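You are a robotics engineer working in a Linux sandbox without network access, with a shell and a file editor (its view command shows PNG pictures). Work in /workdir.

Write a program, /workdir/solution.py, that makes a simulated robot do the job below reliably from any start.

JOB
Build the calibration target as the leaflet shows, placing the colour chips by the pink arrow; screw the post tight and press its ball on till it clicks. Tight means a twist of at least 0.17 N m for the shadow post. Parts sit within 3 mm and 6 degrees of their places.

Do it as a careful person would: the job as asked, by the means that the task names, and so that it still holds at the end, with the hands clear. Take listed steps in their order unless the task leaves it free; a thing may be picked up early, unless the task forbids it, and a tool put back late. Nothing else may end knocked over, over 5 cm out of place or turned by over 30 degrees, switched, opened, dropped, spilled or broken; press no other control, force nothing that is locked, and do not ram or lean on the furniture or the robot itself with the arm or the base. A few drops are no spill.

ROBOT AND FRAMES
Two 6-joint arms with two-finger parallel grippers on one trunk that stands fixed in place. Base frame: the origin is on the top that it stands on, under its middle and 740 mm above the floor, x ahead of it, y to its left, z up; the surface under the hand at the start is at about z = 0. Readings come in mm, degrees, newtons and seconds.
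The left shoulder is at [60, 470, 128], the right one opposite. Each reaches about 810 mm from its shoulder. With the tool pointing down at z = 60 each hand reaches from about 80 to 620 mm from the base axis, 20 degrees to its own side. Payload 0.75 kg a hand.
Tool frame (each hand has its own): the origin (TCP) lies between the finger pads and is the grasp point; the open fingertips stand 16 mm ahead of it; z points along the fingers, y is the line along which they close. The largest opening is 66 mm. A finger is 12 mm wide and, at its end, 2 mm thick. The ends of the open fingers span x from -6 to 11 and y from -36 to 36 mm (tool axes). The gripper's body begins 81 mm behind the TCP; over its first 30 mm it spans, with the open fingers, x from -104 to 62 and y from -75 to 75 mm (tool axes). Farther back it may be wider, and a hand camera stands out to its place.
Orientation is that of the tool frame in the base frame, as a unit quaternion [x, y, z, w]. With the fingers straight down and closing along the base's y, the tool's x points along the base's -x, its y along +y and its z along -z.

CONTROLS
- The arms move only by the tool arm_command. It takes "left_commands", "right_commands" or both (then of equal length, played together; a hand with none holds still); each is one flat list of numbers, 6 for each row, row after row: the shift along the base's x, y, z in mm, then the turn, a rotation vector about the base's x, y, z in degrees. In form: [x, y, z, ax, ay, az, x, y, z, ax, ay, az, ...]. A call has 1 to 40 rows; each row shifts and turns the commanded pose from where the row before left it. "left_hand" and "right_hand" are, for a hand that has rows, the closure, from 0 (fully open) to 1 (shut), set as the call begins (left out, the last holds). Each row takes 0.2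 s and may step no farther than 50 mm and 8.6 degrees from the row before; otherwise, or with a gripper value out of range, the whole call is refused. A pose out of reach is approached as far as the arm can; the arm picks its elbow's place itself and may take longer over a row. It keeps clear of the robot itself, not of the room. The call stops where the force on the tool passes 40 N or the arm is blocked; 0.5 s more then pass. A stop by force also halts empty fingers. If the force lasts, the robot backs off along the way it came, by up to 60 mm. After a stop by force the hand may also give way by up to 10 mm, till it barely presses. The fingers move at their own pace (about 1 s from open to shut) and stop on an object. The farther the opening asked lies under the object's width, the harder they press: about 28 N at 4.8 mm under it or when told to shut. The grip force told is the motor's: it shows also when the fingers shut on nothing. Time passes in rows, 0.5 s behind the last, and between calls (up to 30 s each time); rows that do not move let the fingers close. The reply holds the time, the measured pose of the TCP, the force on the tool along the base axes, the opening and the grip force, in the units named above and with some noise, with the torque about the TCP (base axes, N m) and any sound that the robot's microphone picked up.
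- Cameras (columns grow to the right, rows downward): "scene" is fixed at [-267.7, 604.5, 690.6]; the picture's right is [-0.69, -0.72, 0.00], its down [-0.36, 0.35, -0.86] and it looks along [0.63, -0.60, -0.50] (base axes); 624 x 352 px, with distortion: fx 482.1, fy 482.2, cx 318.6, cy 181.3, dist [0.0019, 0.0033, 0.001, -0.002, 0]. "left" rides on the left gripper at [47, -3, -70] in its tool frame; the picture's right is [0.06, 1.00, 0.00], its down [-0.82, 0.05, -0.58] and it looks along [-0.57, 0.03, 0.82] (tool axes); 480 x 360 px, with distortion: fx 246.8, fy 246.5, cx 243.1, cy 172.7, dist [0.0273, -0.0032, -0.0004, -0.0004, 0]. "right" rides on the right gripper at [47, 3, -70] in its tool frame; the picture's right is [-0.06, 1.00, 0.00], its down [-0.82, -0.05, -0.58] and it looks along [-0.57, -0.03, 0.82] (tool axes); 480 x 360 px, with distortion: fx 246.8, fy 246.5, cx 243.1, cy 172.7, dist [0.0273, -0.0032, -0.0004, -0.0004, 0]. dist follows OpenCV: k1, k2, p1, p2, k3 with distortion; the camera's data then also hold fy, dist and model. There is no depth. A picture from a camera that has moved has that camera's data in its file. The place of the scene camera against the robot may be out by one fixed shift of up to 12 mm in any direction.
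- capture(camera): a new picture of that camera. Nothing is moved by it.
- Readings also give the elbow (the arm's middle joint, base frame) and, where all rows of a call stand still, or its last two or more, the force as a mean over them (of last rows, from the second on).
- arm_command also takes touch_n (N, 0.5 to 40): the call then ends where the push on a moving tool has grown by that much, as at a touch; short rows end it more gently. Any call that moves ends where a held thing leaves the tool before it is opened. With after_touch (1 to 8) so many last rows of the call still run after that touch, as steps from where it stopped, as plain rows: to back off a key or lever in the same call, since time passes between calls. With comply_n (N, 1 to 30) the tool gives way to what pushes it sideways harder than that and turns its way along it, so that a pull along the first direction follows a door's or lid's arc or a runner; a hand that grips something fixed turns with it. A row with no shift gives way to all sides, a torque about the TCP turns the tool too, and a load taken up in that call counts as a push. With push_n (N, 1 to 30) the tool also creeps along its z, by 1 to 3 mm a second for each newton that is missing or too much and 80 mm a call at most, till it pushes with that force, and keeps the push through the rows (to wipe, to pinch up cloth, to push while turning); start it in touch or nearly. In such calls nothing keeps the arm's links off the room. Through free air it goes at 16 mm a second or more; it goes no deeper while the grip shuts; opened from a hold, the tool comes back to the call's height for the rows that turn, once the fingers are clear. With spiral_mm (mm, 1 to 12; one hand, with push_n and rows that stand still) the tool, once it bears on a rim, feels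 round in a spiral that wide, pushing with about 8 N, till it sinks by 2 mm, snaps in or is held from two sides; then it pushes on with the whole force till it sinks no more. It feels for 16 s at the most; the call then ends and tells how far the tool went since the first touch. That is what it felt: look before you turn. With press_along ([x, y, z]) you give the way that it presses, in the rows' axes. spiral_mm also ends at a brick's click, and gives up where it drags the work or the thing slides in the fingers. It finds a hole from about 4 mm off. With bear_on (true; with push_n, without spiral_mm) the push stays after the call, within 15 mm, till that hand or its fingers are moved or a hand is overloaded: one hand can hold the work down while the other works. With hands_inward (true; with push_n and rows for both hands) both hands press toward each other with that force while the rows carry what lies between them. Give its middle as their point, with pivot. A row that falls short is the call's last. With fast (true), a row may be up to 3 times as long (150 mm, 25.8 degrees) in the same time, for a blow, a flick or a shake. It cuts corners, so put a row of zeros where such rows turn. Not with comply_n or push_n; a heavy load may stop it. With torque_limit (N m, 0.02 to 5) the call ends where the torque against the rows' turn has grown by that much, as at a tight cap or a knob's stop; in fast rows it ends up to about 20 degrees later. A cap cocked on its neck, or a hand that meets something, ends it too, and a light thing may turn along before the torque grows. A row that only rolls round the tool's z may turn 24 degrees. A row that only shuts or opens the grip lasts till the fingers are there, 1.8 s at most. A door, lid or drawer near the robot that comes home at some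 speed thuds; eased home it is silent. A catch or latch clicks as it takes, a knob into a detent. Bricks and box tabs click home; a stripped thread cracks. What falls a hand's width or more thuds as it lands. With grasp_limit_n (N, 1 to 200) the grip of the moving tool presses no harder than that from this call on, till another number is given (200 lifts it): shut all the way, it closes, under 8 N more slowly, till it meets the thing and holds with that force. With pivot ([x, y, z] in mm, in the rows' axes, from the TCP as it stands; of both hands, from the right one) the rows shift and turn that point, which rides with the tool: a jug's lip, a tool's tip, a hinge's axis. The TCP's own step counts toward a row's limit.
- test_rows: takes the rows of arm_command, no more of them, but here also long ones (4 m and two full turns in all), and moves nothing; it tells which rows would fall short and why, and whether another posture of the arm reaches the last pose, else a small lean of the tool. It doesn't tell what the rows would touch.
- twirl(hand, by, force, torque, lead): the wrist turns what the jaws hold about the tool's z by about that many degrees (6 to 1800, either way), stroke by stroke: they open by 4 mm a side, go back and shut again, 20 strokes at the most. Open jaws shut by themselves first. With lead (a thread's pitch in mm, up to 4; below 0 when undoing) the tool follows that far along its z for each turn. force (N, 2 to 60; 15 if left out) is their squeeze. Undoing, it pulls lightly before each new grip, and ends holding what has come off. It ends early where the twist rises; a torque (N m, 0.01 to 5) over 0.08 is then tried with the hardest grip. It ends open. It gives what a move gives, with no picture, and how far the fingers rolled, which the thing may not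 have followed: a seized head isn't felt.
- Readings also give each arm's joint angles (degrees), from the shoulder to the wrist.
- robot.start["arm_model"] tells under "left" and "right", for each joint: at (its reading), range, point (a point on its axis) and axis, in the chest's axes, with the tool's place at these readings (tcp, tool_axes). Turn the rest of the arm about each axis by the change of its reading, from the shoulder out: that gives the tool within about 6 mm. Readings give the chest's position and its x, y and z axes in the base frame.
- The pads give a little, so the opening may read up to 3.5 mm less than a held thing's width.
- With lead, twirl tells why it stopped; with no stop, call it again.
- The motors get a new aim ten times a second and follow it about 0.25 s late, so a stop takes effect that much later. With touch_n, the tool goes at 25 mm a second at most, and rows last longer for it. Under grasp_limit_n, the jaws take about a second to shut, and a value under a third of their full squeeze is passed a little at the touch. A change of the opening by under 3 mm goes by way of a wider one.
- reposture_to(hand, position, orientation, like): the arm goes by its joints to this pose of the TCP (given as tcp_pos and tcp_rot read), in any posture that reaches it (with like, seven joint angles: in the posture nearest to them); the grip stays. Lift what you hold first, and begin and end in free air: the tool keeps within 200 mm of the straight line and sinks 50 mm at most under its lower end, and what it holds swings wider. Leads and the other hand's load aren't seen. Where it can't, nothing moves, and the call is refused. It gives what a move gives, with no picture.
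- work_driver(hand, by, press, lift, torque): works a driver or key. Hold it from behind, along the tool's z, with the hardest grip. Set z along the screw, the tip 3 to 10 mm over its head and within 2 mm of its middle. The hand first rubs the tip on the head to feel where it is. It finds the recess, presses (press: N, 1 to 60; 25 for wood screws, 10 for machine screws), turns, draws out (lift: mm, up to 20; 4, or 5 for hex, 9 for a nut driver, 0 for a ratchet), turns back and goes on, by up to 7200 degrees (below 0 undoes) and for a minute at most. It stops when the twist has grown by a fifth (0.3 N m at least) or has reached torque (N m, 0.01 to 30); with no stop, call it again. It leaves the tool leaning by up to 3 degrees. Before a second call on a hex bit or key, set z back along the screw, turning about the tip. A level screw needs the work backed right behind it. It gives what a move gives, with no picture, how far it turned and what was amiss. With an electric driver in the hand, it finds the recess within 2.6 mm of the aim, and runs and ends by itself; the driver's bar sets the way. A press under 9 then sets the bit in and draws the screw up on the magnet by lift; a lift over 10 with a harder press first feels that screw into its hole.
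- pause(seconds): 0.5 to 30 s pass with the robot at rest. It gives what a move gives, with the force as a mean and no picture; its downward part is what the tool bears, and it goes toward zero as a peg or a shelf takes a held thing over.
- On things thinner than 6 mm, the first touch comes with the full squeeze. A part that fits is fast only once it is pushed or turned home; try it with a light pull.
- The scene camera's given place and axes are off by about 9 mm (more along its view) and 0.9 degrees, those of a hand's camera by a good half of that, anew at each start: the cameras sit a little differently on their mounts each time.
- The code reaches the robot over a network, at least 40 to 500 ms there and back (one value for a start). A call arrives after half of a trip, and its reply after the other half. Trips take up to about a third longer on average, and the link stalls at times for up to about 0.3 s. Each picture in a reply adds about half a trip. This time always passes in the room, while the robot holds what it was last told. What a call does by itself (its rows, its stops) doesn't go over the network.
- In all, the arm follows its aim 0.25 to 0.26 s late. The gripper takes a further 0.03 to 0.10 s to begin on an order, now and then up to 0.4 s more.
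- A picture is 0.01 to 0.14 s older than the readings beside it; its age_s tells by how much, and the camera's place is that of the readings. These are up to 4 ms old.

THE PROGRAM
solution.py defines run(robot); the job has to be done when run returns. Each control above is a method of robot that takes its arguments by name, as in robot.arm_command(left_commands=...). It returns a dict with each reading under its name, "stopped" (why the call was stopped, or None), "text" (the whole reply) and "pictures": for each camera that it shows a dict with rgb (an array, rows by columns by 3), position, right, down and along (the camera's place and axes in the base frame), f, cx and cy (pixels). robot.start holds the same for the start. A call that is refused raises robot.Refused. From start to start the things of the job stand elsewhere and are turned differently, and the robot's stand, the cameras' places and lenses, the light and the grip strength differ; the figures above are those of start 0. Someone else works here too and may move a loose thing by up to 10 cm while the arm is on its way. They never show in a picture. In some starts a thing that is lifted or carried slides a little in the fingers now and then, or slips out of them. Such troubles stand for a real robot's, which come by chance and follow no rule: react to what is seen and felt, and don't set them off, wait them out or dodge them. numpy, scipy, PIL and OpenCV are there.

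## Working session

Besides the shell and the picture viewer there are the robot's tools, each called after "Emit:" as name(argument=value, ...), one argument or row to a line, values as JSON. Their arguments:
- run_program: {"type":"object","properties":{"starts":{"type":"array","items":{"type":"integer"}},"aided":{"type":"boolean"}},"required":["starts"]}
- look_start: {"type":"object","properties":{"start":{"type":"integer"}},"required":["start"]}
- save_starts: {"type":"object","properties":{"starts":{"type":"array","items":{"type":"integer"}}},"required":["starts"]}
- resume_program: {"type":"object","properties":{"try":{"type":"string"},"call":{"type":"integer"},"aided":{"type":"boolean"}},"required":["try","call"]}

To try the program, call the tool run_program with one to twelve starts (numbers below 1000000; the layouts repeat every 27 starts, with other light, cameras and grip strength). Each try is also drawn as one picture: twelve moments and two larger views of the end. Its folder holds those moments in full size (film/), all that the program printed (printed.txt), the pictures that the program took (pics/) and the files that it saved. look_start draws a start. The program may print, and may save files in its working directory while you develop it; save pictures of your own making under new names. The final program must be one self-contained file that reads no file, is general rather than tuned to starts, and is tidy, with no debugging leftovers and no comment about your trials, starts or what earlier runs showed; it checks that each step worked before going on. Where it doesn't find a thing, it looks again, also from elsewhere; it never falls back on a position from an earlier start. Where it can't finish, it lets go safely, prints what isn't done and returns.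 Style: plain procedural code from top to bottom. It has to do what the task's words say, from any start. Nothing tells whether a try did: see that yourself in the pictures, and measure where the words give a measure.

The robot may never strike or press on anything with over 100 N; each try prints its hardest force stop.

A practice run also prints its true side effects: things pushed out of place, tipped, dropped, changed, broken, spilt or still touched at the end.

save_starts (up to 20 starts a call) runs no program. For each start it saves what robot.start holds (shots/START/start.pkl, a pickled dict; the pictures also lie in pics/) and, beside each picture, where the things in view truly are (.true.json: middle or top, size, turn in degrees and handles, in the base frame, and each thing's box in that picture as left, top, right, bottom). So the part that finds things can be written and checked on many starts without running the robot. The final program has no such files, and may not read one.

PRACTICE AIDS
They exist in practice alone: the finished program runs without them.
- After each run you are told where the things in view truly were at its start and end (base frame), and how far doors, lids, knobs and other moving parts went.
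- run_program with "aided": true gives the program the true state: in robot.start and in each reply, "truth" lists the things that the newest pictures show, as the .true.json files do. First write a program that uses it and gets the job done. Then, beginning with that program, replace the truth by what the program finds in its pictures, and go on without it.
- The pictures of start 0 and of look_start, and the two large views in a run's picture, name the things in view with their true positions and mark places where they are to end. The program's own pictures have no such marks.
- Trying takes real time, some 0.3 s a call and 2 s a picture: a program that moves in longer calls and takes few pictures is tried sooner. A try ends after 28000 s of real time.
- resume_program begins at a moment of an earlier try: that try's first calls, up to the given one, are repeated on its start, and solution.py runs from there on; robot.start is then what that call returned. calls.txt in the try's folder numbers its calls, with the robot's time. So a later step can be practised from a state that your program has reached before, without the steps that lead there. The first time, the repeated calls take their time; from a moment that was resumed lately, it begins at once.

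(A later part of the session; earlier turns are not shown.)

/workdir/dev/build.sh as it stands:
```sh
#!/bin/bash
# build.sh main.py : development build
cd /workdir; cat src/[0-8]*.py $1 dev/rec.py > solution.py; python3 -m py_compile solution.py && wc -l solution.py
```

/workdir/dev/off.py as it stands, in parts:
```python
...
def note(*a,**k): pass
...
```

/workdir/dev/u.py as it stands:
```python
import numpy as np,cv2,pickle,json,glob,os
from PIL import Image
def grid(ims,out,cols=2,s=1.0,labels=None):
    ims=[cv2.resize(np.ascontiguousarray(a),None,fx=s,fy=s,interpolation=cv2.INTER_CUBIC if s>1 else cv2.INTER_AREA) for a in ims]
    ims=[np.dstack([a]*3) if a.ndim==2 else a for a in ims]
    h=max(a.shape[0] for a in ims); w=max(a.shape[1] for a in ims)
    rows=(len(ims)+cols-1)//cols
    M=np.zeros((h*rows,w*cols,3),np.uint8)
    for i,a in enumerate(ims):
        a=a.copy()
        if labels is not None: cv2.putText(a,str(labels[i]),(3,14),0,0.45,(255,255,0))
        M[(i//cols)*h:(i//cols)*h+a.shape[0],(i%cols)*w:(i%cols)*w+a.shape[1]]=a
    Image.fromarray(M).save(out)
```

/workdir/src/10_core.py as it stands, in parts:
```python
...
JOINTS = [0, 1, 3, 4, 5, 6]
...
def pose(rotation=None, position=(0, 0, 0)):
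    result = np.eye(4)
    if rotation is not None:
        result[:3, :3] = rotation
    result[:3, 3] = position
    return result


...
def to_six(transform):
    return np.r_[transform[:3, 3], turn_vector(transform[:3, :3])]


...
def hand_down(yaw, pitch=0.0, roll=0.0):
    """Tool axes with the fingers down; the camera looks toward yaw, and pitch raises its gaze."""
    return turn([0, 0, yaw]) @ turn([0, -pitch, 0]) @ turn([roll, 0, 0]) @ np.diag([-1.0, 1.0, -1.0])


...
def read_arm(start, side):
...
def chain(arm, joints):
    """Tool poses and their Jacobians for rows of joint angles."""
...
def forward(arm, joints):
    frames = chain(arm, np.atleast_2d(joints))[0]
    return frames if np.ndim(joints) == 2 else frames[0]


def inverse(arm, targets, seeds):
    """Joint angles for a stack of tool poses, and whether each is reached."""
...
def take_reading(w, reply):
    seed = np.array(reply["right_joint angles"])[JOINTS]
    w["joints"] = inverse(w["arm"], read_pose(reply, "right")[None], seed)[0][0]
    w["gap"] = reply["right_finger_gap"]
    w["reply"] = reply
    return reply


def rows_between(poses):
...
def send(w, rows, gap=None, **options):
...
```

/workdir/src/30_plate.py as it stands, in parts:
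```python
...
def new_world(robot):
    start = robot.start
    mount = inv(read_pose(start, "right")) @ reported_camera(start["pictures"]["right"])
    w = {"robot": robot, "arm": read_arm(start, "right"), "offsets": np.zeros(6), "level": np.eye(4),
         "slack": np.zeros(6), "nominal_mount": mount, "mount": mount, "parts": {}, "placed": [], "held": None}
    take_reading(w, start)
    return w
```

View /workdir/dev/a.png

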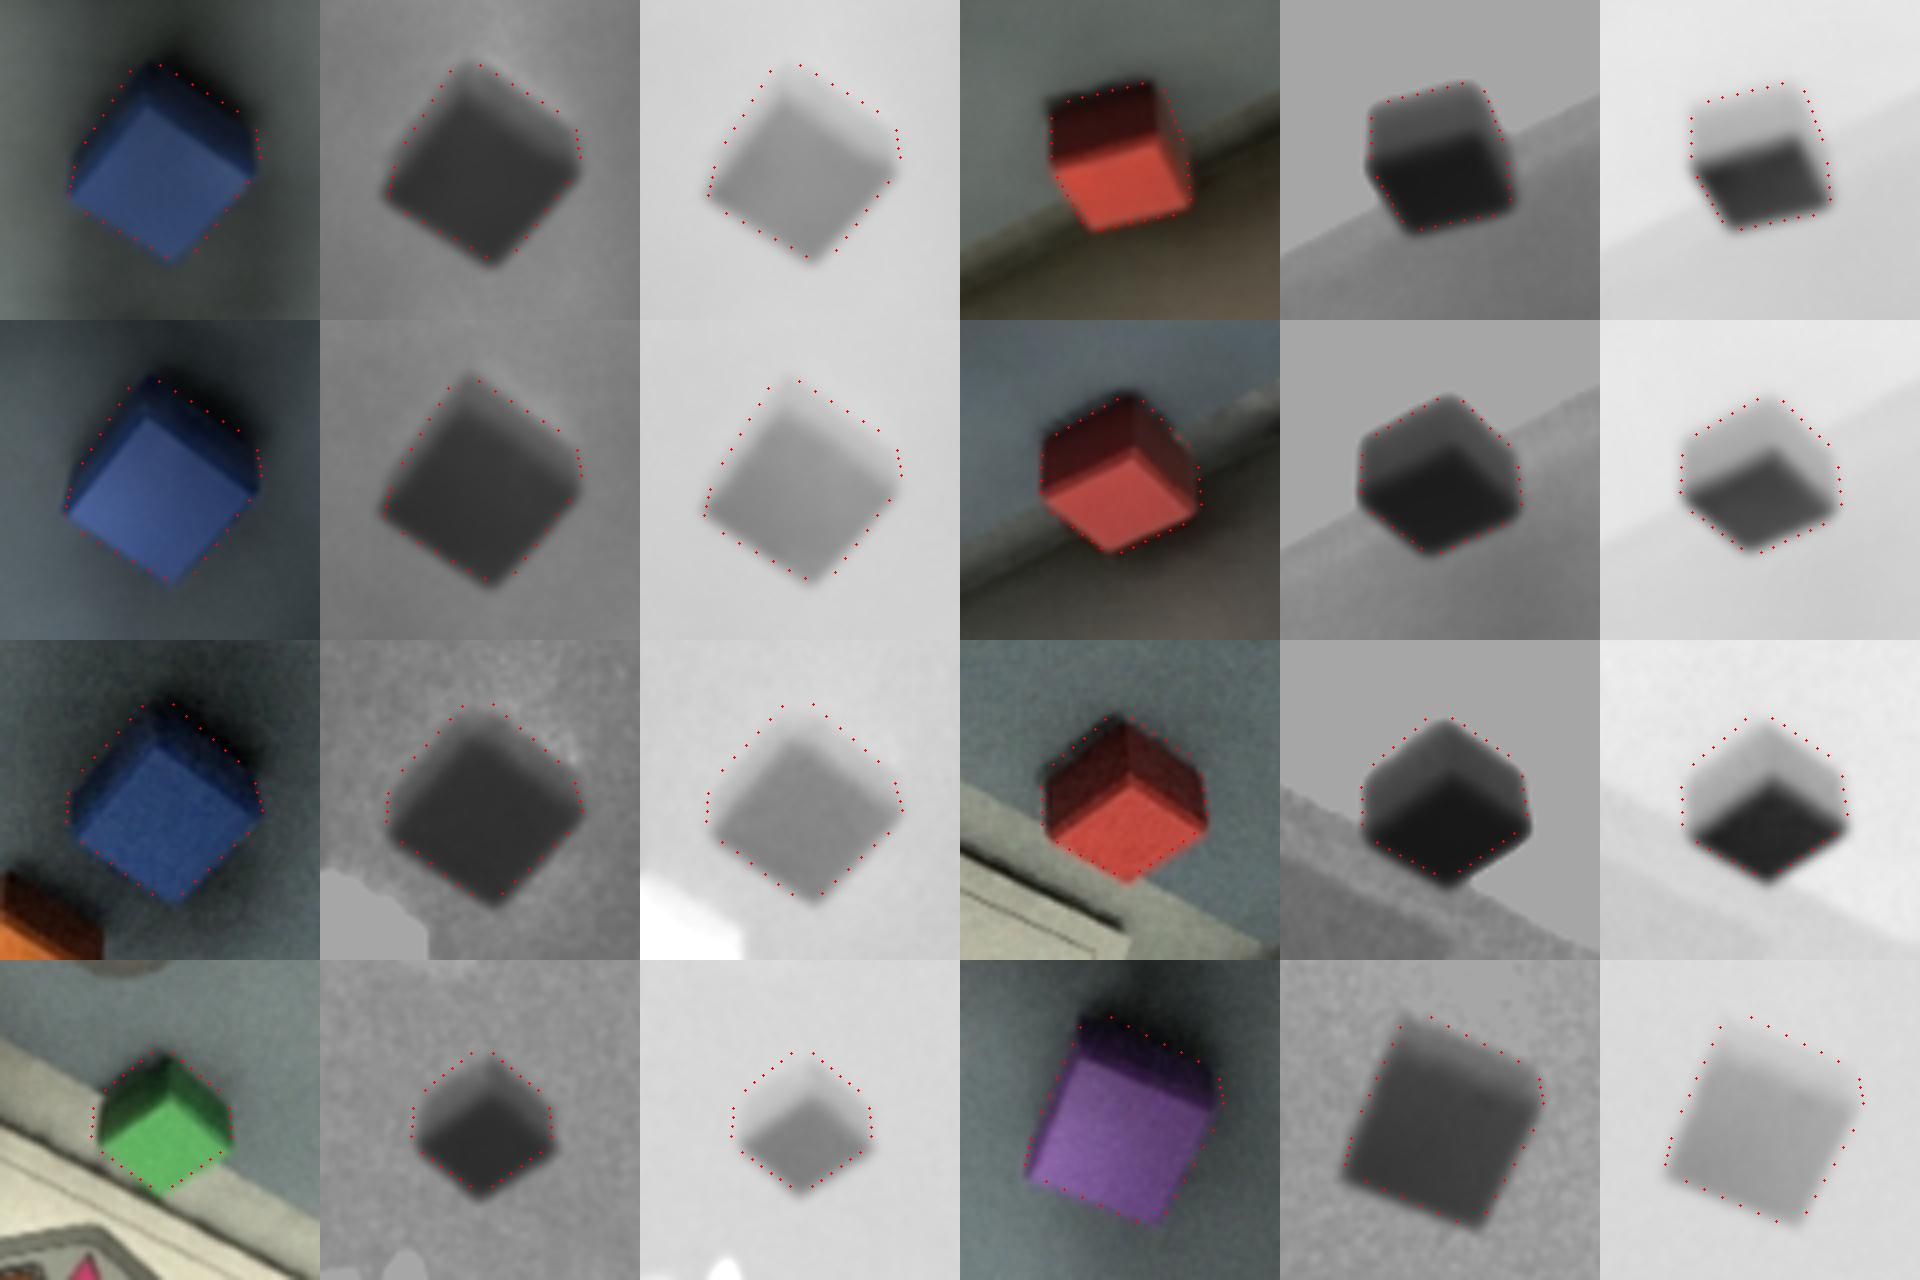

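```bash
cd /workdir/dev && cat > m3.py <<'EOF'
from off import *
L,N=pickle.load(open('../runs/008_start13/log.pkl','rb'))
arm=read_arm(L[0][2],'right')
rows=[]
for i,k,d in N:
    r=L[i][2]; F=np.array(r.get('right_mean force',r['right_force'])); Tq=np.array(r['right_ft_torque'])
    Jm=chain(arm,d['q'][None])[1][0]; tau=(np.degrees(Jm[:3])/1000).T@F+Jm[3:].T@Tq
    e=to_six(forward(arm,d['cmd'])@inv(forward(arm,d['q']))); e[:3]=forward(arm,d['cmd'])[:3,3]-forward(arm,d['q'])[:3,3]
    rows.append((i,d['tag'],d['cmd']-d['q'],tau,e,F))
for r in rows[:34]: print(r[0],r[1][:5].ljust(5),r[2],'tau',r[3],'F',r[5])
D=np.array([r[2] for r in rows[:59]]); Tau=np.array([r[3] for r in rows[:59]])
for j in range(6):
    A=np.c_[D[:,j],np.ones(len(D))]; x=np.linalg.lstsq(A,Tau[:,j],rcond=None)[0]; print(j,x,(A@x-Tau[:,j]).std(),Tau[:,j].std())
print(L[8][2]['text'])
EOF
python3 m3.py
```

```text
3 first [ 0.4  -0.23 -0.1  -0.12 -0.13 -0.25] tau [-0.21 -0.65 -0.73 -0.08 -0.07  0.07] F [0.74 0.08 2.14]
4 big   [ 0.62 -0.28 -1.34 -0.1   0.15  0.88] tau [ 0.09  0.64  1.86 -0.1   1.08 -0.09] F [-3.6 -3.3 -1.1]
5 creep [ 0.66 -0.38 -1.27 -0.19  0.26  0.83] tau [-0.15  0.36  1.77 -0.19  1.12 -0.1 ] F [-3.46 -3.99 -0.49]
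6 creep [ 0.64 -0.42 -1.18 -0.19  0.21  0.81] tau [-0.12  0.31  1.68 -0.19  1.06 -0.09] F [-3.42 -3.83 -0.45]
7 creep [ 0.59 -0.41 -1.14 -0.11  0.25  0.73] tau [-0.14  0.33  1.61 -0.18  1.03 -0.1 ] F [-3.11 -3.65 -0.42]
8 creep [ 0.6  -0.47 -1.07 -0.2   0.31  0.78] tau [-0.16  0.27  1.49 -0.13  0.96 -0.05] F [-2.98 -3.44 -0.35]
9 ramp  [ 0.27 -0.46 -0.77  0.13 -0.02  0.39] tau [ 0.18  0.59  1.51  0.05  0.74 -0.07] F [-3.1 -2.5 -1.4]
10 ramp  [ 0.39 -0.31 -0.71  0.02  0.29  0.36] tau [-0.41 -0.24  0.44 -0.23  0.47 -0.02] F [-0.8 -2.2  0.8]
11 ramp  [ 0.34 -0.21 -0.59 -0.01  0.51  0.37] tau [ 0.1  -0.07 -0.09 -0.05 -0.09 -0.07] F [0.  0.1 0. ]
12 ramp  [ 0.26 -0.34 -0.37  0.07  0.31  0.31] tau [-0.28 -0.49 -0.11 -0.19  0.15 -0.07] F [ 0.  -1.2  1.2]
13 ramp  [ 0.21 -0.26 -0.29  0.22  0.27  0.26] tau [-0.1  -0.61 -0.79 -0.08 -0.26 -0.06] F [1.2 0.6 1.4]
14 ramp  [ 0.28 -0.37 -0.22 -0.04  0.2   0.34] tau [-0.03 -1.1  -0.8  -0.07 -0.05 -0.03] F [0.2 0.  2.6]
15 ramp  [ 0.3  -0.41 -0.06  0.19  0.12  0.34] tau [ 0.03 -0.27 -0.34 -0.05 -0.18 -0.08] F [0.4 0.2 0.4]
16 ramp  [ 0.21 -0.31 -0.04  0.25  0.19  0.38] tau [ 0.08 -0.73 -0.7  -0.03 -0.15 -0.08] F [0.5 0.5 1.7]
17 ramp  [ 0.29 -0.4  -0.04  0.06  0.09  0.35] tau [-0.16 -0.72 -0.71 -0.07 -0.18 -0.01] F [0.8 0.2 1.6]
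18 ramp  [ 0.3  -0.39 -0.05  0.21  0.06  0.36] tau [-0.25 -0.53 -0.7  -0.13 -0.27 -0.03] F [1.3 0.3 1.1]
19 ramp  [ 0.14 -0.54 -0.25  0.06 -0.2   0.31] tau [ 0.02 -0.3  -0.1   0.    0.12 -0.02] F [-0.2 -0.2  0.9]
20 ramp  [ 0.   -0.66 -0.46 -0.09 -0.16  0.06] tau [0.04 0.01 0.53 0.07 0.4  0.04] F [-1.4 -1.1  0.2]
21 ramp  [-0.18 -0.81 -0.64  0.09  0.05 -0.1 ] tau [-0.21  0.11  0.21 -0.04  0.14  0.04] F [ 0.  -0.6 -0.1]
22 ramp  [-0.32 -0.91 -0.82  0.11 -0.12 -0.19] tau [-0.03  0.42  0.82  0.06  0.43  0.05] F [-1.3 -1.2 -0.7]
23 ramp  [-0.47 -1.08 -0.93  0.04 -0.05 -0.36] tau [0.11 0.39 0.84 0.13 0.47 0.08] F [-1.7 -1.  -0.6]
24 ramp  [-0.39 -1.22 -0.77 -0.09 -0.19 -0.29] tau [0.5  0.97 0.91 0.3  0.17 0.06] F [-1.6  0.4 -2.3]
25 ramp  [-0.34 -1.4  -0.91 -0.15 -0.08 -0.15] tau [0.34 0.96 1.2  0.27 0.38 0.07] F [-2.1 -0.6 -2.2]
26 ramp  [-0.36 -1.47 -0.88 -0.14  0.16 -0.34] tau [ 0.25  0.92  0.12  0.16 -0.31  0.05] F [ 0.8  1.8 -2.2]
27 ramp  [-0.29 -1.66 -0.64 -0.19 -0.25 -0.3 ] tau [-0.    1.31  1.35  0.1   0.28  0.1 ] F [-1.4 -1.  -3.2]
28 ramp  [-0.39 -1.71 -0.74 -0.1  -0.14 -0.47] tau [-0.09  1.17  0.53  0.05 -0.2   0.07] F [ 0.7  0.6 -2.9]
29 ramp  [-0.6  -1.61 -0.94  0.16 -0.08 -0.7 ] tau [0.03 1.14 1.08 0.11 0.14 0.07] F [-1.  -0.6 -2.9]
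30 ramp  [-0.31 -1.67 -0.81  0.02 -0.11 -0.41] tau [ 0.35  0.72 -0.18  0.23 -0.42  0.06] F [ 1.1  2.4 -1.7]
31 ramp  [-0.15 -1.68 -0.95 -0.05  0.   -0.16] tau [ 0.32  0.83  0.14  0.17 -0.24  0.08] F [ 0.5  1.8 -1.9]
32 ramp  [-0.35 -1.79 -0.74  0.12 -0.22 -0.46] tau [ 0.03  1.05  0.61  0.06 -0.06  0.04] F [ 0.2  0.4 -2.5]
33 creep [-0.15 -1.71 -0.68 -0.05 -0.19 -0.09] tau [ 0.13  0.84  0.08  0.09 -0.29  0.09] F [ 1.01  1.63 -1.92]
34 rand  [-0.04 -1.57 -0.15  0.15 -0.01  0.25] tau [ 0.02 -0.04 -1.88 -0.07 -1.25 -0.1 ] F [5.  4.3 0. ]
35 creep [-0.03 -1.55 -0.19  0.15 -0.    0.25] tau [-0.02  0.01 -1.82 -0.11 -1.23 -0.11] F [ 5.04  4.17 -0.08]
36 rand  [ 0.29 -1.66 -1.27 -0.05  0.3  -0.31] tau [0.05 1.24 0.89 0.11 0.05 0.07] F [-0.2  0.2 -2.9]
0 [-0.31 -0.02] 0.1809706717374595 0.2058692521863091
1 [-0.83 -0.5 ] 0.46576544600988623 0.6593977138011579
2 [-2.   -1.17] 0.5918671027068967 1.0036945105023833
3 [-0.18 -0.03] 0.12323413856855839 0.1250919887159967
4 [ 0.51 -0.02] 0.5676848290737883 0.5777766566474296
5 [-0.13  0.  ] 0.04062473338566419 0.06396721168937239
t: 15.8
left_tcp_pos: [385.6, 470.1, 315.4]
left_tcp_rot: [-0.001, 1.0, -0.012, -0.003]
left_force: [3.0, -0.8, 1.0]
left_mean force: [3.0, -0.44, 1.37]
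left_ft_torque: [0.01, -0.04, 0.08]
left_finger_gap: 65.9
left_grip_force: 0.1
left_joint angles: [-0.8, -3.9, 0.0, 77.7, 1.3, 106.7, -0.4]
left_elbow: [99.1, 470.9, 431.1]
right_tcp_pos: [359.2, -195.7, 111.4]
right_tcp_rot: [-0.001, 1.0, -0.006, -0.009]
right_force: [-4.1, -3.2, -0.2]
right_mean force: [-2.98, -3.44, -0.35]
right_ft_torque: [-0.05, 0.03, 0.05]
right_finger_gap: 65.9
right_grip_force: 0.1
right_joint angles: [42.4, 13.1, 0.0, 95.5, 0.2, 72.7, 42.2]
right_elbow: [153.1, -384.8, 407.2]
chest position: [-0.0, 0.1, 128.0]
chest axes: [[1.0, 0.0, 0.0], [0.0, 1.0, 0.0], [0.0, 0.0, 1.0]]
```

```bash
cd /workdir && cat > dev/exp3.py <<'EOF'

def run(robot):
    w=new_world(robot); arm=w['arm']
    rng=np.random.default_rng(0)
    T=pose(hand_down(20),(340,-250,150))
    r=take_reading(w,robot.reposture_to(hand='right',position=[float(x) for x in T[:3,3]],orientation=[float(x) for x in Rotation.from_matrix(T[:3,:3]).as_quat()]))
    st={'q':inverse(arm,T[None],w['joints'])[0][0]}; q0=st['q'].copy()
    def go(q,n,zeros,tag):
        path=np.linspace(st['q'],q,n+1)
        rows=rows_between(forward(arm,path))+[np.zeros(6)]*zeros
        send(w,rows); st['q']=np.array(q); note('go',tag=tag,cmd=st['q'],q=w['joints'],t=w['reply']['t'])
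    for zeros in (0,1,3):
        for n in (1,4):
            s=rng.choice([-1,1],6)
            for k in range(10):
                s=-s; go(q0+s*rng.uniform(1.2,2.0,6),n,zeros,f'z{zeros}n{n}')
    for zeros in (1,3):
        go(q0-2,2,zeros,'pre')
        for step in [0.15]*20+[-0.15]*20: go(st['q']+step,1,zeros,f'ramp{zeros}')
EOF
dev/build.sh dev/exp3.py; cat > dev/m4.py <<'EOF'
from off import *
L,N=pickle.load(open(sys.argv[1]+'/log.pkl','rb'))
q=np.array([d['q'] for _,_,d in N]); c=np.array([d['cmd'] for _,_,d in N]); tags=np.array([d['tag'] for _,_,d in N])
s=np.sign(np.diff(c,axis=0,prepend=c[:1])); D=c-q
for t in dict.fromkeys(tags):
    m=np.where(tags==t)[0]
    if t=='pre': continue
    if t.startswith('ramp'): m=np.r_[m[10:20],m[30:]]
    else: m=m[1:]
    hi=np.array([D[m,j][s[m,j]>0].mean() for j in range(6)]); lo=np.array([D[m,j][s[m,j]<0].mean() for j in range(6)])
    R=D[m]-np.where(s[m]>0,hi,lo)
    Jm=chain(read_arm(L[0][2],'right'),q[m[:1]])[1][0]
    print(t,'band',(hi-lo)/2,'sag',(hi+lo)/2,'std',R.std(0),'cart',(R@Jm.T).std(0),'corr05',np.corrcoef(R[:,0],R[:,5])[0,1].round(2))
EOF
```

```text
836 solution.py
```

Emit:
run_program(
  starts=[4],
)

```text
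start 4: the program ran to its end; ended at 204 s after 143 calls; force stops 0; side effects: none; picture: runs/009_start4/film.png
truly, at the start (base frame, mm): target plate middle [392.0, -188.0, 30.0], turned -159.0 degrees; black target ring middle [328.0, -519.0, 13.0], turned 156.0 degrees; grey target ring middle [195.0, -366.0, 12.0], turned -78.0 degrees; white target ring middle [408.0, -399.0, 17.0], turned 83.0 degrees; red colour chip middle [402.0, 39.0, 19.0], turned -164.0 degrees; orange colour chip middle [336.0, -7.0, 19.0], turned 73.0 degrees; yellow colour chip middle [232.0, -21.0, 19.0], turned -123.0 degrees; green colour chip middle [430.0, -47.0, 19.0], turned -70.0 degrees; blue colour chip middle [386.0, -52.0, 19.0], turned 100.0 degrees; purple colour chip middle [243.0, -102.0, 19.0], turned 49.0 degrees; shadow post middle [501.0, -495.0, 42.0], turned -166.0 degrees; post ball middle [474.0, -362.0, 20.0], turned -111.0 degrees; blue t-shirt middle [508.0, 408.0, 39.0], its own corners (two of the hem, then the upper outer ends) [[569.0, 434.0, 5.0], [518.0, 386.0, 5.0], [401.0, 419.0, 5.0], [484.0, 448.0, 5.0]], the middle of its top edge [492.0, 429.0, 82.0], 17% lying open; laundry basket middle [490.0, 288.0, 38.0], turned -180.0 degrees; orange t-shirt middle [480.0, 189.0, 39.0], its own corners (two of the hem, then the upper outer ends) [[475.0, 108.0, 6.0], [457.0, 184.0, 5.0], [578.0, 206.0, 5.0], [407.0, 128.0, 7.0]], the middle of its top edge [533.0, 281.0, 6.0], 17% lying open; target kit board middle [360.0, -232.0, 8.0], turned -90.0 degrees
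truly, at the end (base frame, mm): target plate middle [392.0, -188.0, 30.0], turned -159.0 degrees; black target ring middle [328.0, -519.0, 13.0], turned 156.0 degrees; grey target ring middle [195.0, -366.0, 12.0], turned -78.0 degrees; white target ring middle [408.0, -399.0, 17.0], turned 83.0 degrees; red colour chip middle [402.0, 39.0, 19.0], turned -164.0 degrees; orange colour chip middle [336.0, -7.0, 19.0], turned 73.0 degrees; yellow colour chip middle [232.0, -21.0, 19.0], turned -123.0 degrees; green colour chip middle [430.0, -47.0, 19.0], turned -70.0 degrees; blue colour chip middle [386.0, -52.0, 19.0], turned 100.0 degrees; purple colour chip middle [243.0, -102.0, 19.0], turned 49.0 degrees; post ball middle [474.0, -362.0, 20.0], turned -111.0 degrees; target kit board middle [360.0, -232.0, 8.0], turned -90.0 degrees; blue t-shirt middle [508.0, 408.0, 39.0], its own corners (two of the hem, then the upper outer ends) [[569.0, 434.0, 5.0], [518.0, 386.0, 5.0], [401.0, 419.0, 5.0], [484.0, 448.0, 5.0]], the middle of its top edge [492.0, 429.0, 82.0], 17% lying open; laundry basket middle [490.0, 288.0, 38.0], turned -180.0 degrees; leaflet middle [624.0, -195.0, 133.0], turned -90.0 degrees; orange t-shirt middle [480.0, 189.0, 39.0], its own corners (two of the hem, then the upper outer ends) [[475.0, 108.0, 6.0], [457.0, 184.0, 5.0], [578.0, 206.0, 5.0], [407.0, 128.0, 7.0]], the middle of its top edge [533.0, 281.0, 6.0], 17% lying open
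cpu 0.4 calls 143
```

```bash
cd /workdir/dev && python3 m4.py ../runs/009_start4
```

```text
z0n1 band [0.27 0.57 0.41 0.17 0.04 0.41] sag [ 0.09 -0.71 -0.52  0.   -0.13  0.12] std [0.11 0.15 0.17 0.07 0.22 0.16] cart [0.9  0.49 0.98 0.07 0.07 0.15] corr05 0.52
z0n4 band [0.38 0.57 0.32 0.12 0.16 0.36] sag [ 0.01 -0.73 -0.5   0.15 -0.09 -0.  ] std [0.1  0.13 0.18 0.04 0.14 0.13] cart [0.57 0.56 0.68 0.06 0.08 0.09] corr05 0.71
z1n1 band [0.22 0.51 0.43 0.11 0.15 0.33] sag [-0.1  -0.79 -0.52  0.12 -0.08 -0.1 ] std [0.24 0.25 0.28 0.1  0.3  0.27] cart [0.92 1.42 1.32 0.13 0.12 0.1 ] corr05 0.92
z1n4 band [0.35 0.56 0.38 0.13 0.18 0.32] sag [ 0.05 -0.83 -0.49  0.05 -0.09 -0.01] std [0.12 0.12 0.12 0.12 0.13 0.17] cart [0.39 0.62 0.65 0.11 0.12 0.09] corr05 0.79
z3n1 band [0.28 0.45 0.35 0.07 0.05 0.24] sag [-0.05 -1.02 -0.24 -0.   -0.13 -0.06] std [0.15 0.12 0.19 0.1  0.19 0.19] cart [0.6  0.67 0.65 0.11 0.1  0.1 ] corr05 0.82
z3n4 band [0.28 0.54 0.25 0.16 0.22 0.41] sag [-0.06 -0.68 -0.67  0.17  0.06 -0.02] std [0.16 0.09 0.15 0.13 0.17 0.23] cart [0.66 0.62 0.42 0.15 0.1  0.11] corr05 0.87
ramp1 band [0.39 0.48 0.38 0.03 0.06 0.16] sag [ 0.   -0.74 -0.57  0.16 -0.12  0.  ] std [0.08 0.1  0.1  0.1  0.16 0.13] cart [0.41 0.37 0.43 0.11 0.17 0.07] corr05 0.86
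ramp3 band [0.34 0.49 0.32 0.07 0.1  0.14] sag [-0.02 -0.85 -0.54  0.17 -0.04  0.01] std [0.09 0.08 0.15 0.12 0.14 0.11] cart [0.78 0.49 0.81 0.16 0.15 0.04] corr05 0.91
```

```bash
cd /workdir && cat > dev/exp4.py <<'EOF'

def run(robot):
    w=new_world(robot); arm=w['arm']
    T=pose(hand_down(0),(400,-470,150))
    take_reading(w,robot.reposture_to(hand='right',position=[float(x) for x in T[:3,3]],orientation=[float(x) for x in Rotation.from_matrix(T[:3,:3]).as_quat()]))
    def go(d,tag,n=1):
        send(w,[np.r_[d,0,0,0]]*n); note('go',tag=tag,d=np.array(d)*n,q=w['joints'],p=w['reply']['right_tcp_pos'])
    go([0,5,0],'pre',3)
    for k in range(6): go([0,0,0],'zero')
    for k in range(22): go([0,0.3,0],'y')
    go([0,0,-5],'pre',3)
    for k in range(4): go([0,0,0],'zero')
    for k in range(22): go([0,0,-0.3],'z')
    for k in range(8): go([0,0,-0.3],'z5',5)
EOF
dev/build.sh dev/exp4.py; cat > dev/m5.py <<'EOF'
from off import *
L,N=pickle.load(open(sys.argv[1]+'/log.pkl','rb'))
c=np.array([400,-470,150.]); q0=None
for i,_,d in N:
    c=c+d['d']
    if q0 is None: q0=d['q']
    print(d['tag'].ljust(4),c.round(1),np.array(d['p'])-c,np.array(L[i][2]['right_joint angles'])[JOINTS])
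EOF
```

```text
831 solution.py
```

Emit:
run_program(
  starts=[4],
)

```text
start 4: the program ran to its end; ended at 68 s after 65 calls; force stops 0; side effects: none; picture: runs/010_start4/film.png
truly, at the start (base frame, mm): target plate middle [392.0, -188.0, 30.0], turned -159.0 degrees; black target ring middle [328.0, -519.0, 13.0], turned 156.0 degrees; grey target ring middle [195.0, -366.0, 12.0], turned -78.0 degrees; white target ring middle [408.0, -399.0, 17.0], turned 83.0 degrees; red colour chip middle [402.0, 39.0, 19.0], turned -164.0 degrees; orange colour chip middle [336.0, -7.0, 19.0], turned 73.0 degrees; yellow colour chip middle [232.0, -21.0, 19.0], turned -123.0 degrees; green colour chip middle [430.0, -47.0, 19.0], turned -70.0 degrees; blue colour chip middle [386.0, -52.0, 19.0], turned 100.0 degrees; purple colour chip middle [243.0, -102.0, 19.0], turned 49.0 degrees; shadow post middle [501.0, -495.0, 42.0], turned -166.0 degrees; post ball middle [474.0, -362.0, 20.0], turned -111.0 degrees; blue t-shirt middle [508.0, 408.0, 39.0], its own corners (two of the hem, then the upper outer ends) [[569.0, 434.0, 5.0], [518.0, 386.0, 5.0], [401.0, 419.0, 5.0], [484.0, 448.0, 5.0]], the middle of its top edge [492.0, 429.0, 82.0], 17% lying open; laundry basket middle [490.0, 288.0, 38.0], turned -180.0 degrees; orange t-shirt middle [480.0, 189.0, 39.0], its own corners (two of the hem, then the upper outer ends) [[475.0, 108.0, 6.0], [457.0, 184.0, 5.0], [578.0, 206.0, 5.0], [407.0, 128.0, 7.0]], the middle of its top edge [533.0, 281.0, 6.0], 17% lying open; target kit board middle [360.0, -232.0, 8.0], turned -90.0 degrees
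truly, at the end (base frame, mm): target plate middle [392.0, -188.0, 30.0], turned -159.0 degrees; black target ring middle [328.0, -519.0, 13.0], turned 156.0 degrees; grey target ring middle [195.0, -366.0, 12.0], turned -78.0 degrees; white target ring middle [408.0, -399.0, 17.0], turned 83.0 degrees; red colour chip middle [402.0, 39.0, 19.0], turned -164.0 degrees; orange colour chip middle [336.0, -7.0, 19.0], turned 73.0 degrees; yellow colour chip middle [232.0, -21.0, 19.0], turned -123.0 degrees; green colour chip middle [430.0, -47.0, 19.0], turned -70.0 degrees; blue colour chip middle [386.0, -52.0, 19.0], turned 100.0 degrees; purple colour chip middle [243.0, -102.0, 19.0], turned 49.0 degrees; shadow post middle [501.0, -495.0, 42.0], turned -166.0 degrees; post ball middle [474.0, -362.0, 20.0], turned -111.0 degrees; blue t-shirt middle [508.0, 408.0, 39.0], its own corners (two of the hem, then the upper outer ends) [[569.0, 434.0, 5.0], [518.0, 386.0, 5.0], [401.0, 419.0, 5.0], [484.0, 448.0, 5.0]], the middle of its top edge [492.0, 429.0, 82.0], 17% lying open; target kit board middle [360.0, -232.0, 8.0], turned -90.0 degrees; laundry basket middle [490.0, 288.0, 38.0], turned -180.0 degrees; leaflet middle [624.0, -195.0, 133.0], turned -90.0 degrees
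cpu 0.2 calls 65
```

```bash
cd /workdir/dev && python3 m5.py $(ls -d ../runs/0*_start4 | tail -1)
```

```text
pre  [ 400. -455.  150.] [-1.5 -2.2 -2.6] [  2.2  -1.3 107.2   0.   74.8   2.3]
zero [ 400. -455.  150.] [-1.5 -2.  -2.7] [  2.2  -1.3 107.2   0.   74.8   2.3]
zero [ 400. -455.  150.] [-1.6 -1.9 -2.8] [  2.2  -1.3 107.2   0.   74.8   2.3]
zero [ 400. -455.  150.] [-1.6 -1.9 -3. ] [  2.2  -1.3 107.2   0.   74.8   2.3]
zero [ 400. -455.  150.] [-1.7 -1.8 -3.1] [  2.2  -1.2 107.3   0.   74.8   2.3]
zero [ 400. -455.  150.] [-1.7 -1.8 -3.3] [  2.2  -1.2 107.3   0.   74.8   2.3]
zero [ 400. -455.  150.] [-1.7 -1.7 -3.4] [  2.2  -1.2 107.3   0.   74.8   2.3]
y    [ 400.  -454.7  150. ] [-1.7 -2.  -3.5] [  2.3  -1.2 107.3   0.   74.8   2.3]
y    [ 400.  -454.4  150. ] [-1.8 -2.2 -3.6] [  2.3  -1.2 107.3   0.   74.8   2.3]
y    [ 400.  -454.1  150. ] [-1.4 -2.2 -3.7] [  2.3  -1.2 107.3   0.   74.7   2.4]
y    [ 400.  -453.8  150. ] [-1.6 -2.  -3.8] [  2.4  -1.2 107.3   0.   74.7   2.5]
y    [ 400.  -453.5  150. ] [-1.6 -1.9 -3.9] [  2.5  -1.2 107.3   0.   74.7   2.5]
y    [ 400.  -453.2  150. ] [-1.7 -2.2 -3.9] [  2.5  -1.2 107.3   0.   74.7   2.5]
y    [ 400.  -452.9  150. ] [-1.7 -2.4 -4. ] [  2.5  -1.2 107.3   0.   74.7   2.5]
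y    [ 400.  -452.6  150. ] [-1.8 -2.7 -4.1] [  2.5  -1.2 107.3   0.   74.7   2.5]
y    [ 400.  -452.3  150. ] [-1.8 -2.6 -4.2] [  2.6  -1.2 107.4   0.   74.7   2.6]
y    [ 400. -452.  150.] [-1.8 -2.8 -4.2] [  2.6  -1.2 107.4   0.   74.7   2.6]
y    [ 400.  -451.7  150. ] [-2.3 -2.3 -4.3] [  2.8  -1.2 107.4   0.   74.8   2.8]
y    [ 400.  -451.4  150. ] [-2.3 -2.5 -4.3] [  2.8  -1.2 107.4   0.   74.8   2.8]
y    [ 400.  -451.1  150. ] [-2.3 -2.7 -4.3] [  2.8  -1.2 107.4   0.   74.8   2.8]
y    [ 400.  -450.8  150. ] [-2.3 -3.  -4.3] [  2.8  -1.1 107.4   0.   74.8   2.8]
y    [ 400.  -450.5  150. ] [-2.1 -2.9 -4.2] [  2.8  -1.1 107.4   0.   74.8   2.9]
y    [ 400.  -450.2  150. ] [-2.1 -1.9 -4.4] [  3.   -1.1 107.4   0.   74.7   3.1]
y    [ 400.  -449.9  150. ] [-2.1 -2.1 -4.5] [  3.1  -1.1 107.4   0.   74.7   3.1]
y    [ 400.  -449.6  150. ] [-2.1 -1.3 -4.5] [  3.3  -1.1 107.4   0.   74.7   3.3]
y    [ 400.  -449.3  150. ] [-2.2 -1.6 -4.6] [  3.3  -1.1 107.4   0.   74.7   3.3]
y    [ 400. -449.  150.] [-2.2 -1.8 -4.6] [  3.3  -1.1 107.4   0.   74.7   3.3]
y    [ 400.  -448.7  150. ] [-2.2 -2.1 -4.7] [  3.3  -1.1 107.4   0.   74.7   3.3]
y    [ 400.  -448.4  150. ] [-2.2 -2.3 -4.7] [  3.3  -1.1 107.4   0.   74.7   3.3]
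pre  [ 400.  -448.4  135. ] [-2.6 -2.3 -2. ] [  3.3  -0.7 109.4   0.   71.9   3.3]
zero [ 400.  -448.4  135. ] [-2.7 -2.3 -2.2] [  3.3  -0.7 109.4   0.   71.9   3.3]
zero [ 400.  -448.4  135. ] [-2.8 -2.3 -2.4] [  3.3  -0.7 109.5   0.   71.9   3.3]
zero [ 400.  -448.4  135. ] [-2.9 -2.2 -2.5] [  3.3  -0.7 109.5   0.   71.9   3.3]
zero [ 400.  -448.4  135. ] [-3.2 -2.2 -3. ] [  3.3  -0.7 109.5   0.   71.9   3.3]
z    [ 400.  -448.4  134.7] [-3.3 -2.2 -2.8] [  3.3  -0.6 109.5   0.   71.9   3.3]
z    [ 400.  -448.4  134.4] [-3.2 -2.1 -3.1] [  3.3  -0.6 109.5   0.   71.9   3.3]
z    [ 400.  -448.4  134.1] [-2.4 -2.3 -4.6] [  3.3  -0.3 109.5   0.   71.7   3.3]
z    [ 400.  -448.4  133.8] [-2.5 -2.2 -4.4] [  3.3  -0.3 109.5   0.   71.7   3.3]
z    [ 400.  -448.4  133.5] [-2.5 -2.2 -4.1] [  3.4  -0.3 109.6   0.   71.7   3.4]
z    [ 400.  -448.4  133.2] [-2.  -1.9 -3.8] [  3.4  -0.3 109.6   0.   71.5   3.4]
z    [ 400.  -448.4  132.9] [-2.1 -1.8 -3.7] [  3.4  -0.2 109.6   0.   71.5   3.4]
z    [ 400.  -448.4  132.6] [-2.1 -1.8 -3.5] [  3.4  -0.2 109.6   0.   71.5   3.4]
z    [ 400.  -448.4  132.3] [-2.2 -1.8 -3.3] [  3.4  -0.2 109.6   0.   71.5   3.4]
z    [ 400.  -448.4  132. ] [-2.2 -1.7 -3.1] [  3.4  -0.2 109.6   0.   71.5   3.4]
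z    [ 400.  -448.4  131.7] [-2.1 -1.7 -2.9] [  3.4  -0.2 109.6   0.   71.4   3.4]
z    [ 400.  -448.4  131.4] [-2.1 -1.6 -2.7] [  3.4  -0.2 109.6   0.   71.4   3.4]
z    [ 400.  -448.4  131.1] [-1.1 -1.4 -2.9] [  3.4  -0.2 109.7   0.   71.2   3.4]
z    [ 400.  -448.4  130.8] [-1.2 -1.4 -2.8] [  3.4  -0.1 109.7   0.   71.1   3.4]
z    [ 400.  -448.4  130.5] [-1.2 -1.3 -2.6] [  3.4  -0.1 109.7   0.   71.1   3.4]
z    [ 400.  -448.4  130.2] [-1.1 -1.4 -3.1] [  3.4   0.  109.7   0.   71.    3.4]
z    [ 400.  -448.4  129.9] [-1.1 -1.3 -2.9] [  3.5   0.  109.7   0.   71.    3.4]
z    [ 400.  -448.4  129.6] [-1.2 -1.3 -2.7] [  3.5   0.  109.7   0.   71.    3.5]
z    [ 400.  -448.4  129.3] [-1.2 -1.2 -2.6] [  3.5   0.  109.8   0.   71.    3.5]
z    [ 400.  -448.4  129. ] [-1.3 -1.2 -2.4] [  3.5   0.  109.8   0.   71.    3.5]
z    [ 400.  -448.4  128.7] [-0.9 -1.2 -2.3] [  3.5   0.  109.9   0.   70.7   3.5]
z    [ 400.  -448.4  128.4] [-1.  -1.2 -2.1] [  3.5   0.  109.9   0.   70.7   3.5]
z5   [ 400.  -448.4  126.9] [-1.1 -1.2 -3.1] [  3.5   0.2 110.1   0.   70.4   3.5]
z5   [ 400.  -448.4  125.4] [-0.7 -1.1 -2. ] [  3.5   0.2 110.2   0.   70.2   3.5]
z5   [ 400.  -448.4  123.9] [-1.5 -1.  -2.5] [  3.5   0.3 110.5   0.   70.    3.5]
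z5   [ 400.  -448.4  122.4] [-1.2 -1.1 -1.7] [  3.5   0.3 110.6   0.   69.7   3.5]
z5   [ 400.  -448.4  120.9] [-1.1 -1.  -1.1] [  3.5   0.4 110.7  -0.1  69.4   3.5]
z5   [ 400.  -448.4  119.4] [-0.6 -0.8 -1.9] [  3.5   0.6 110.9  -0.1  69.    3.5]
z5   [ 400.  -448.4  117.9] [-1.9 -0.8 -2.5] [  3.5   0.6 111.3  -0.1  68.7   3.5]
z5   [ 400.  -448.4  116.4] [-1.2 -0.9 -2.4] [  3.5   0.8 111.4  -0.1  68.5   3.5]
```

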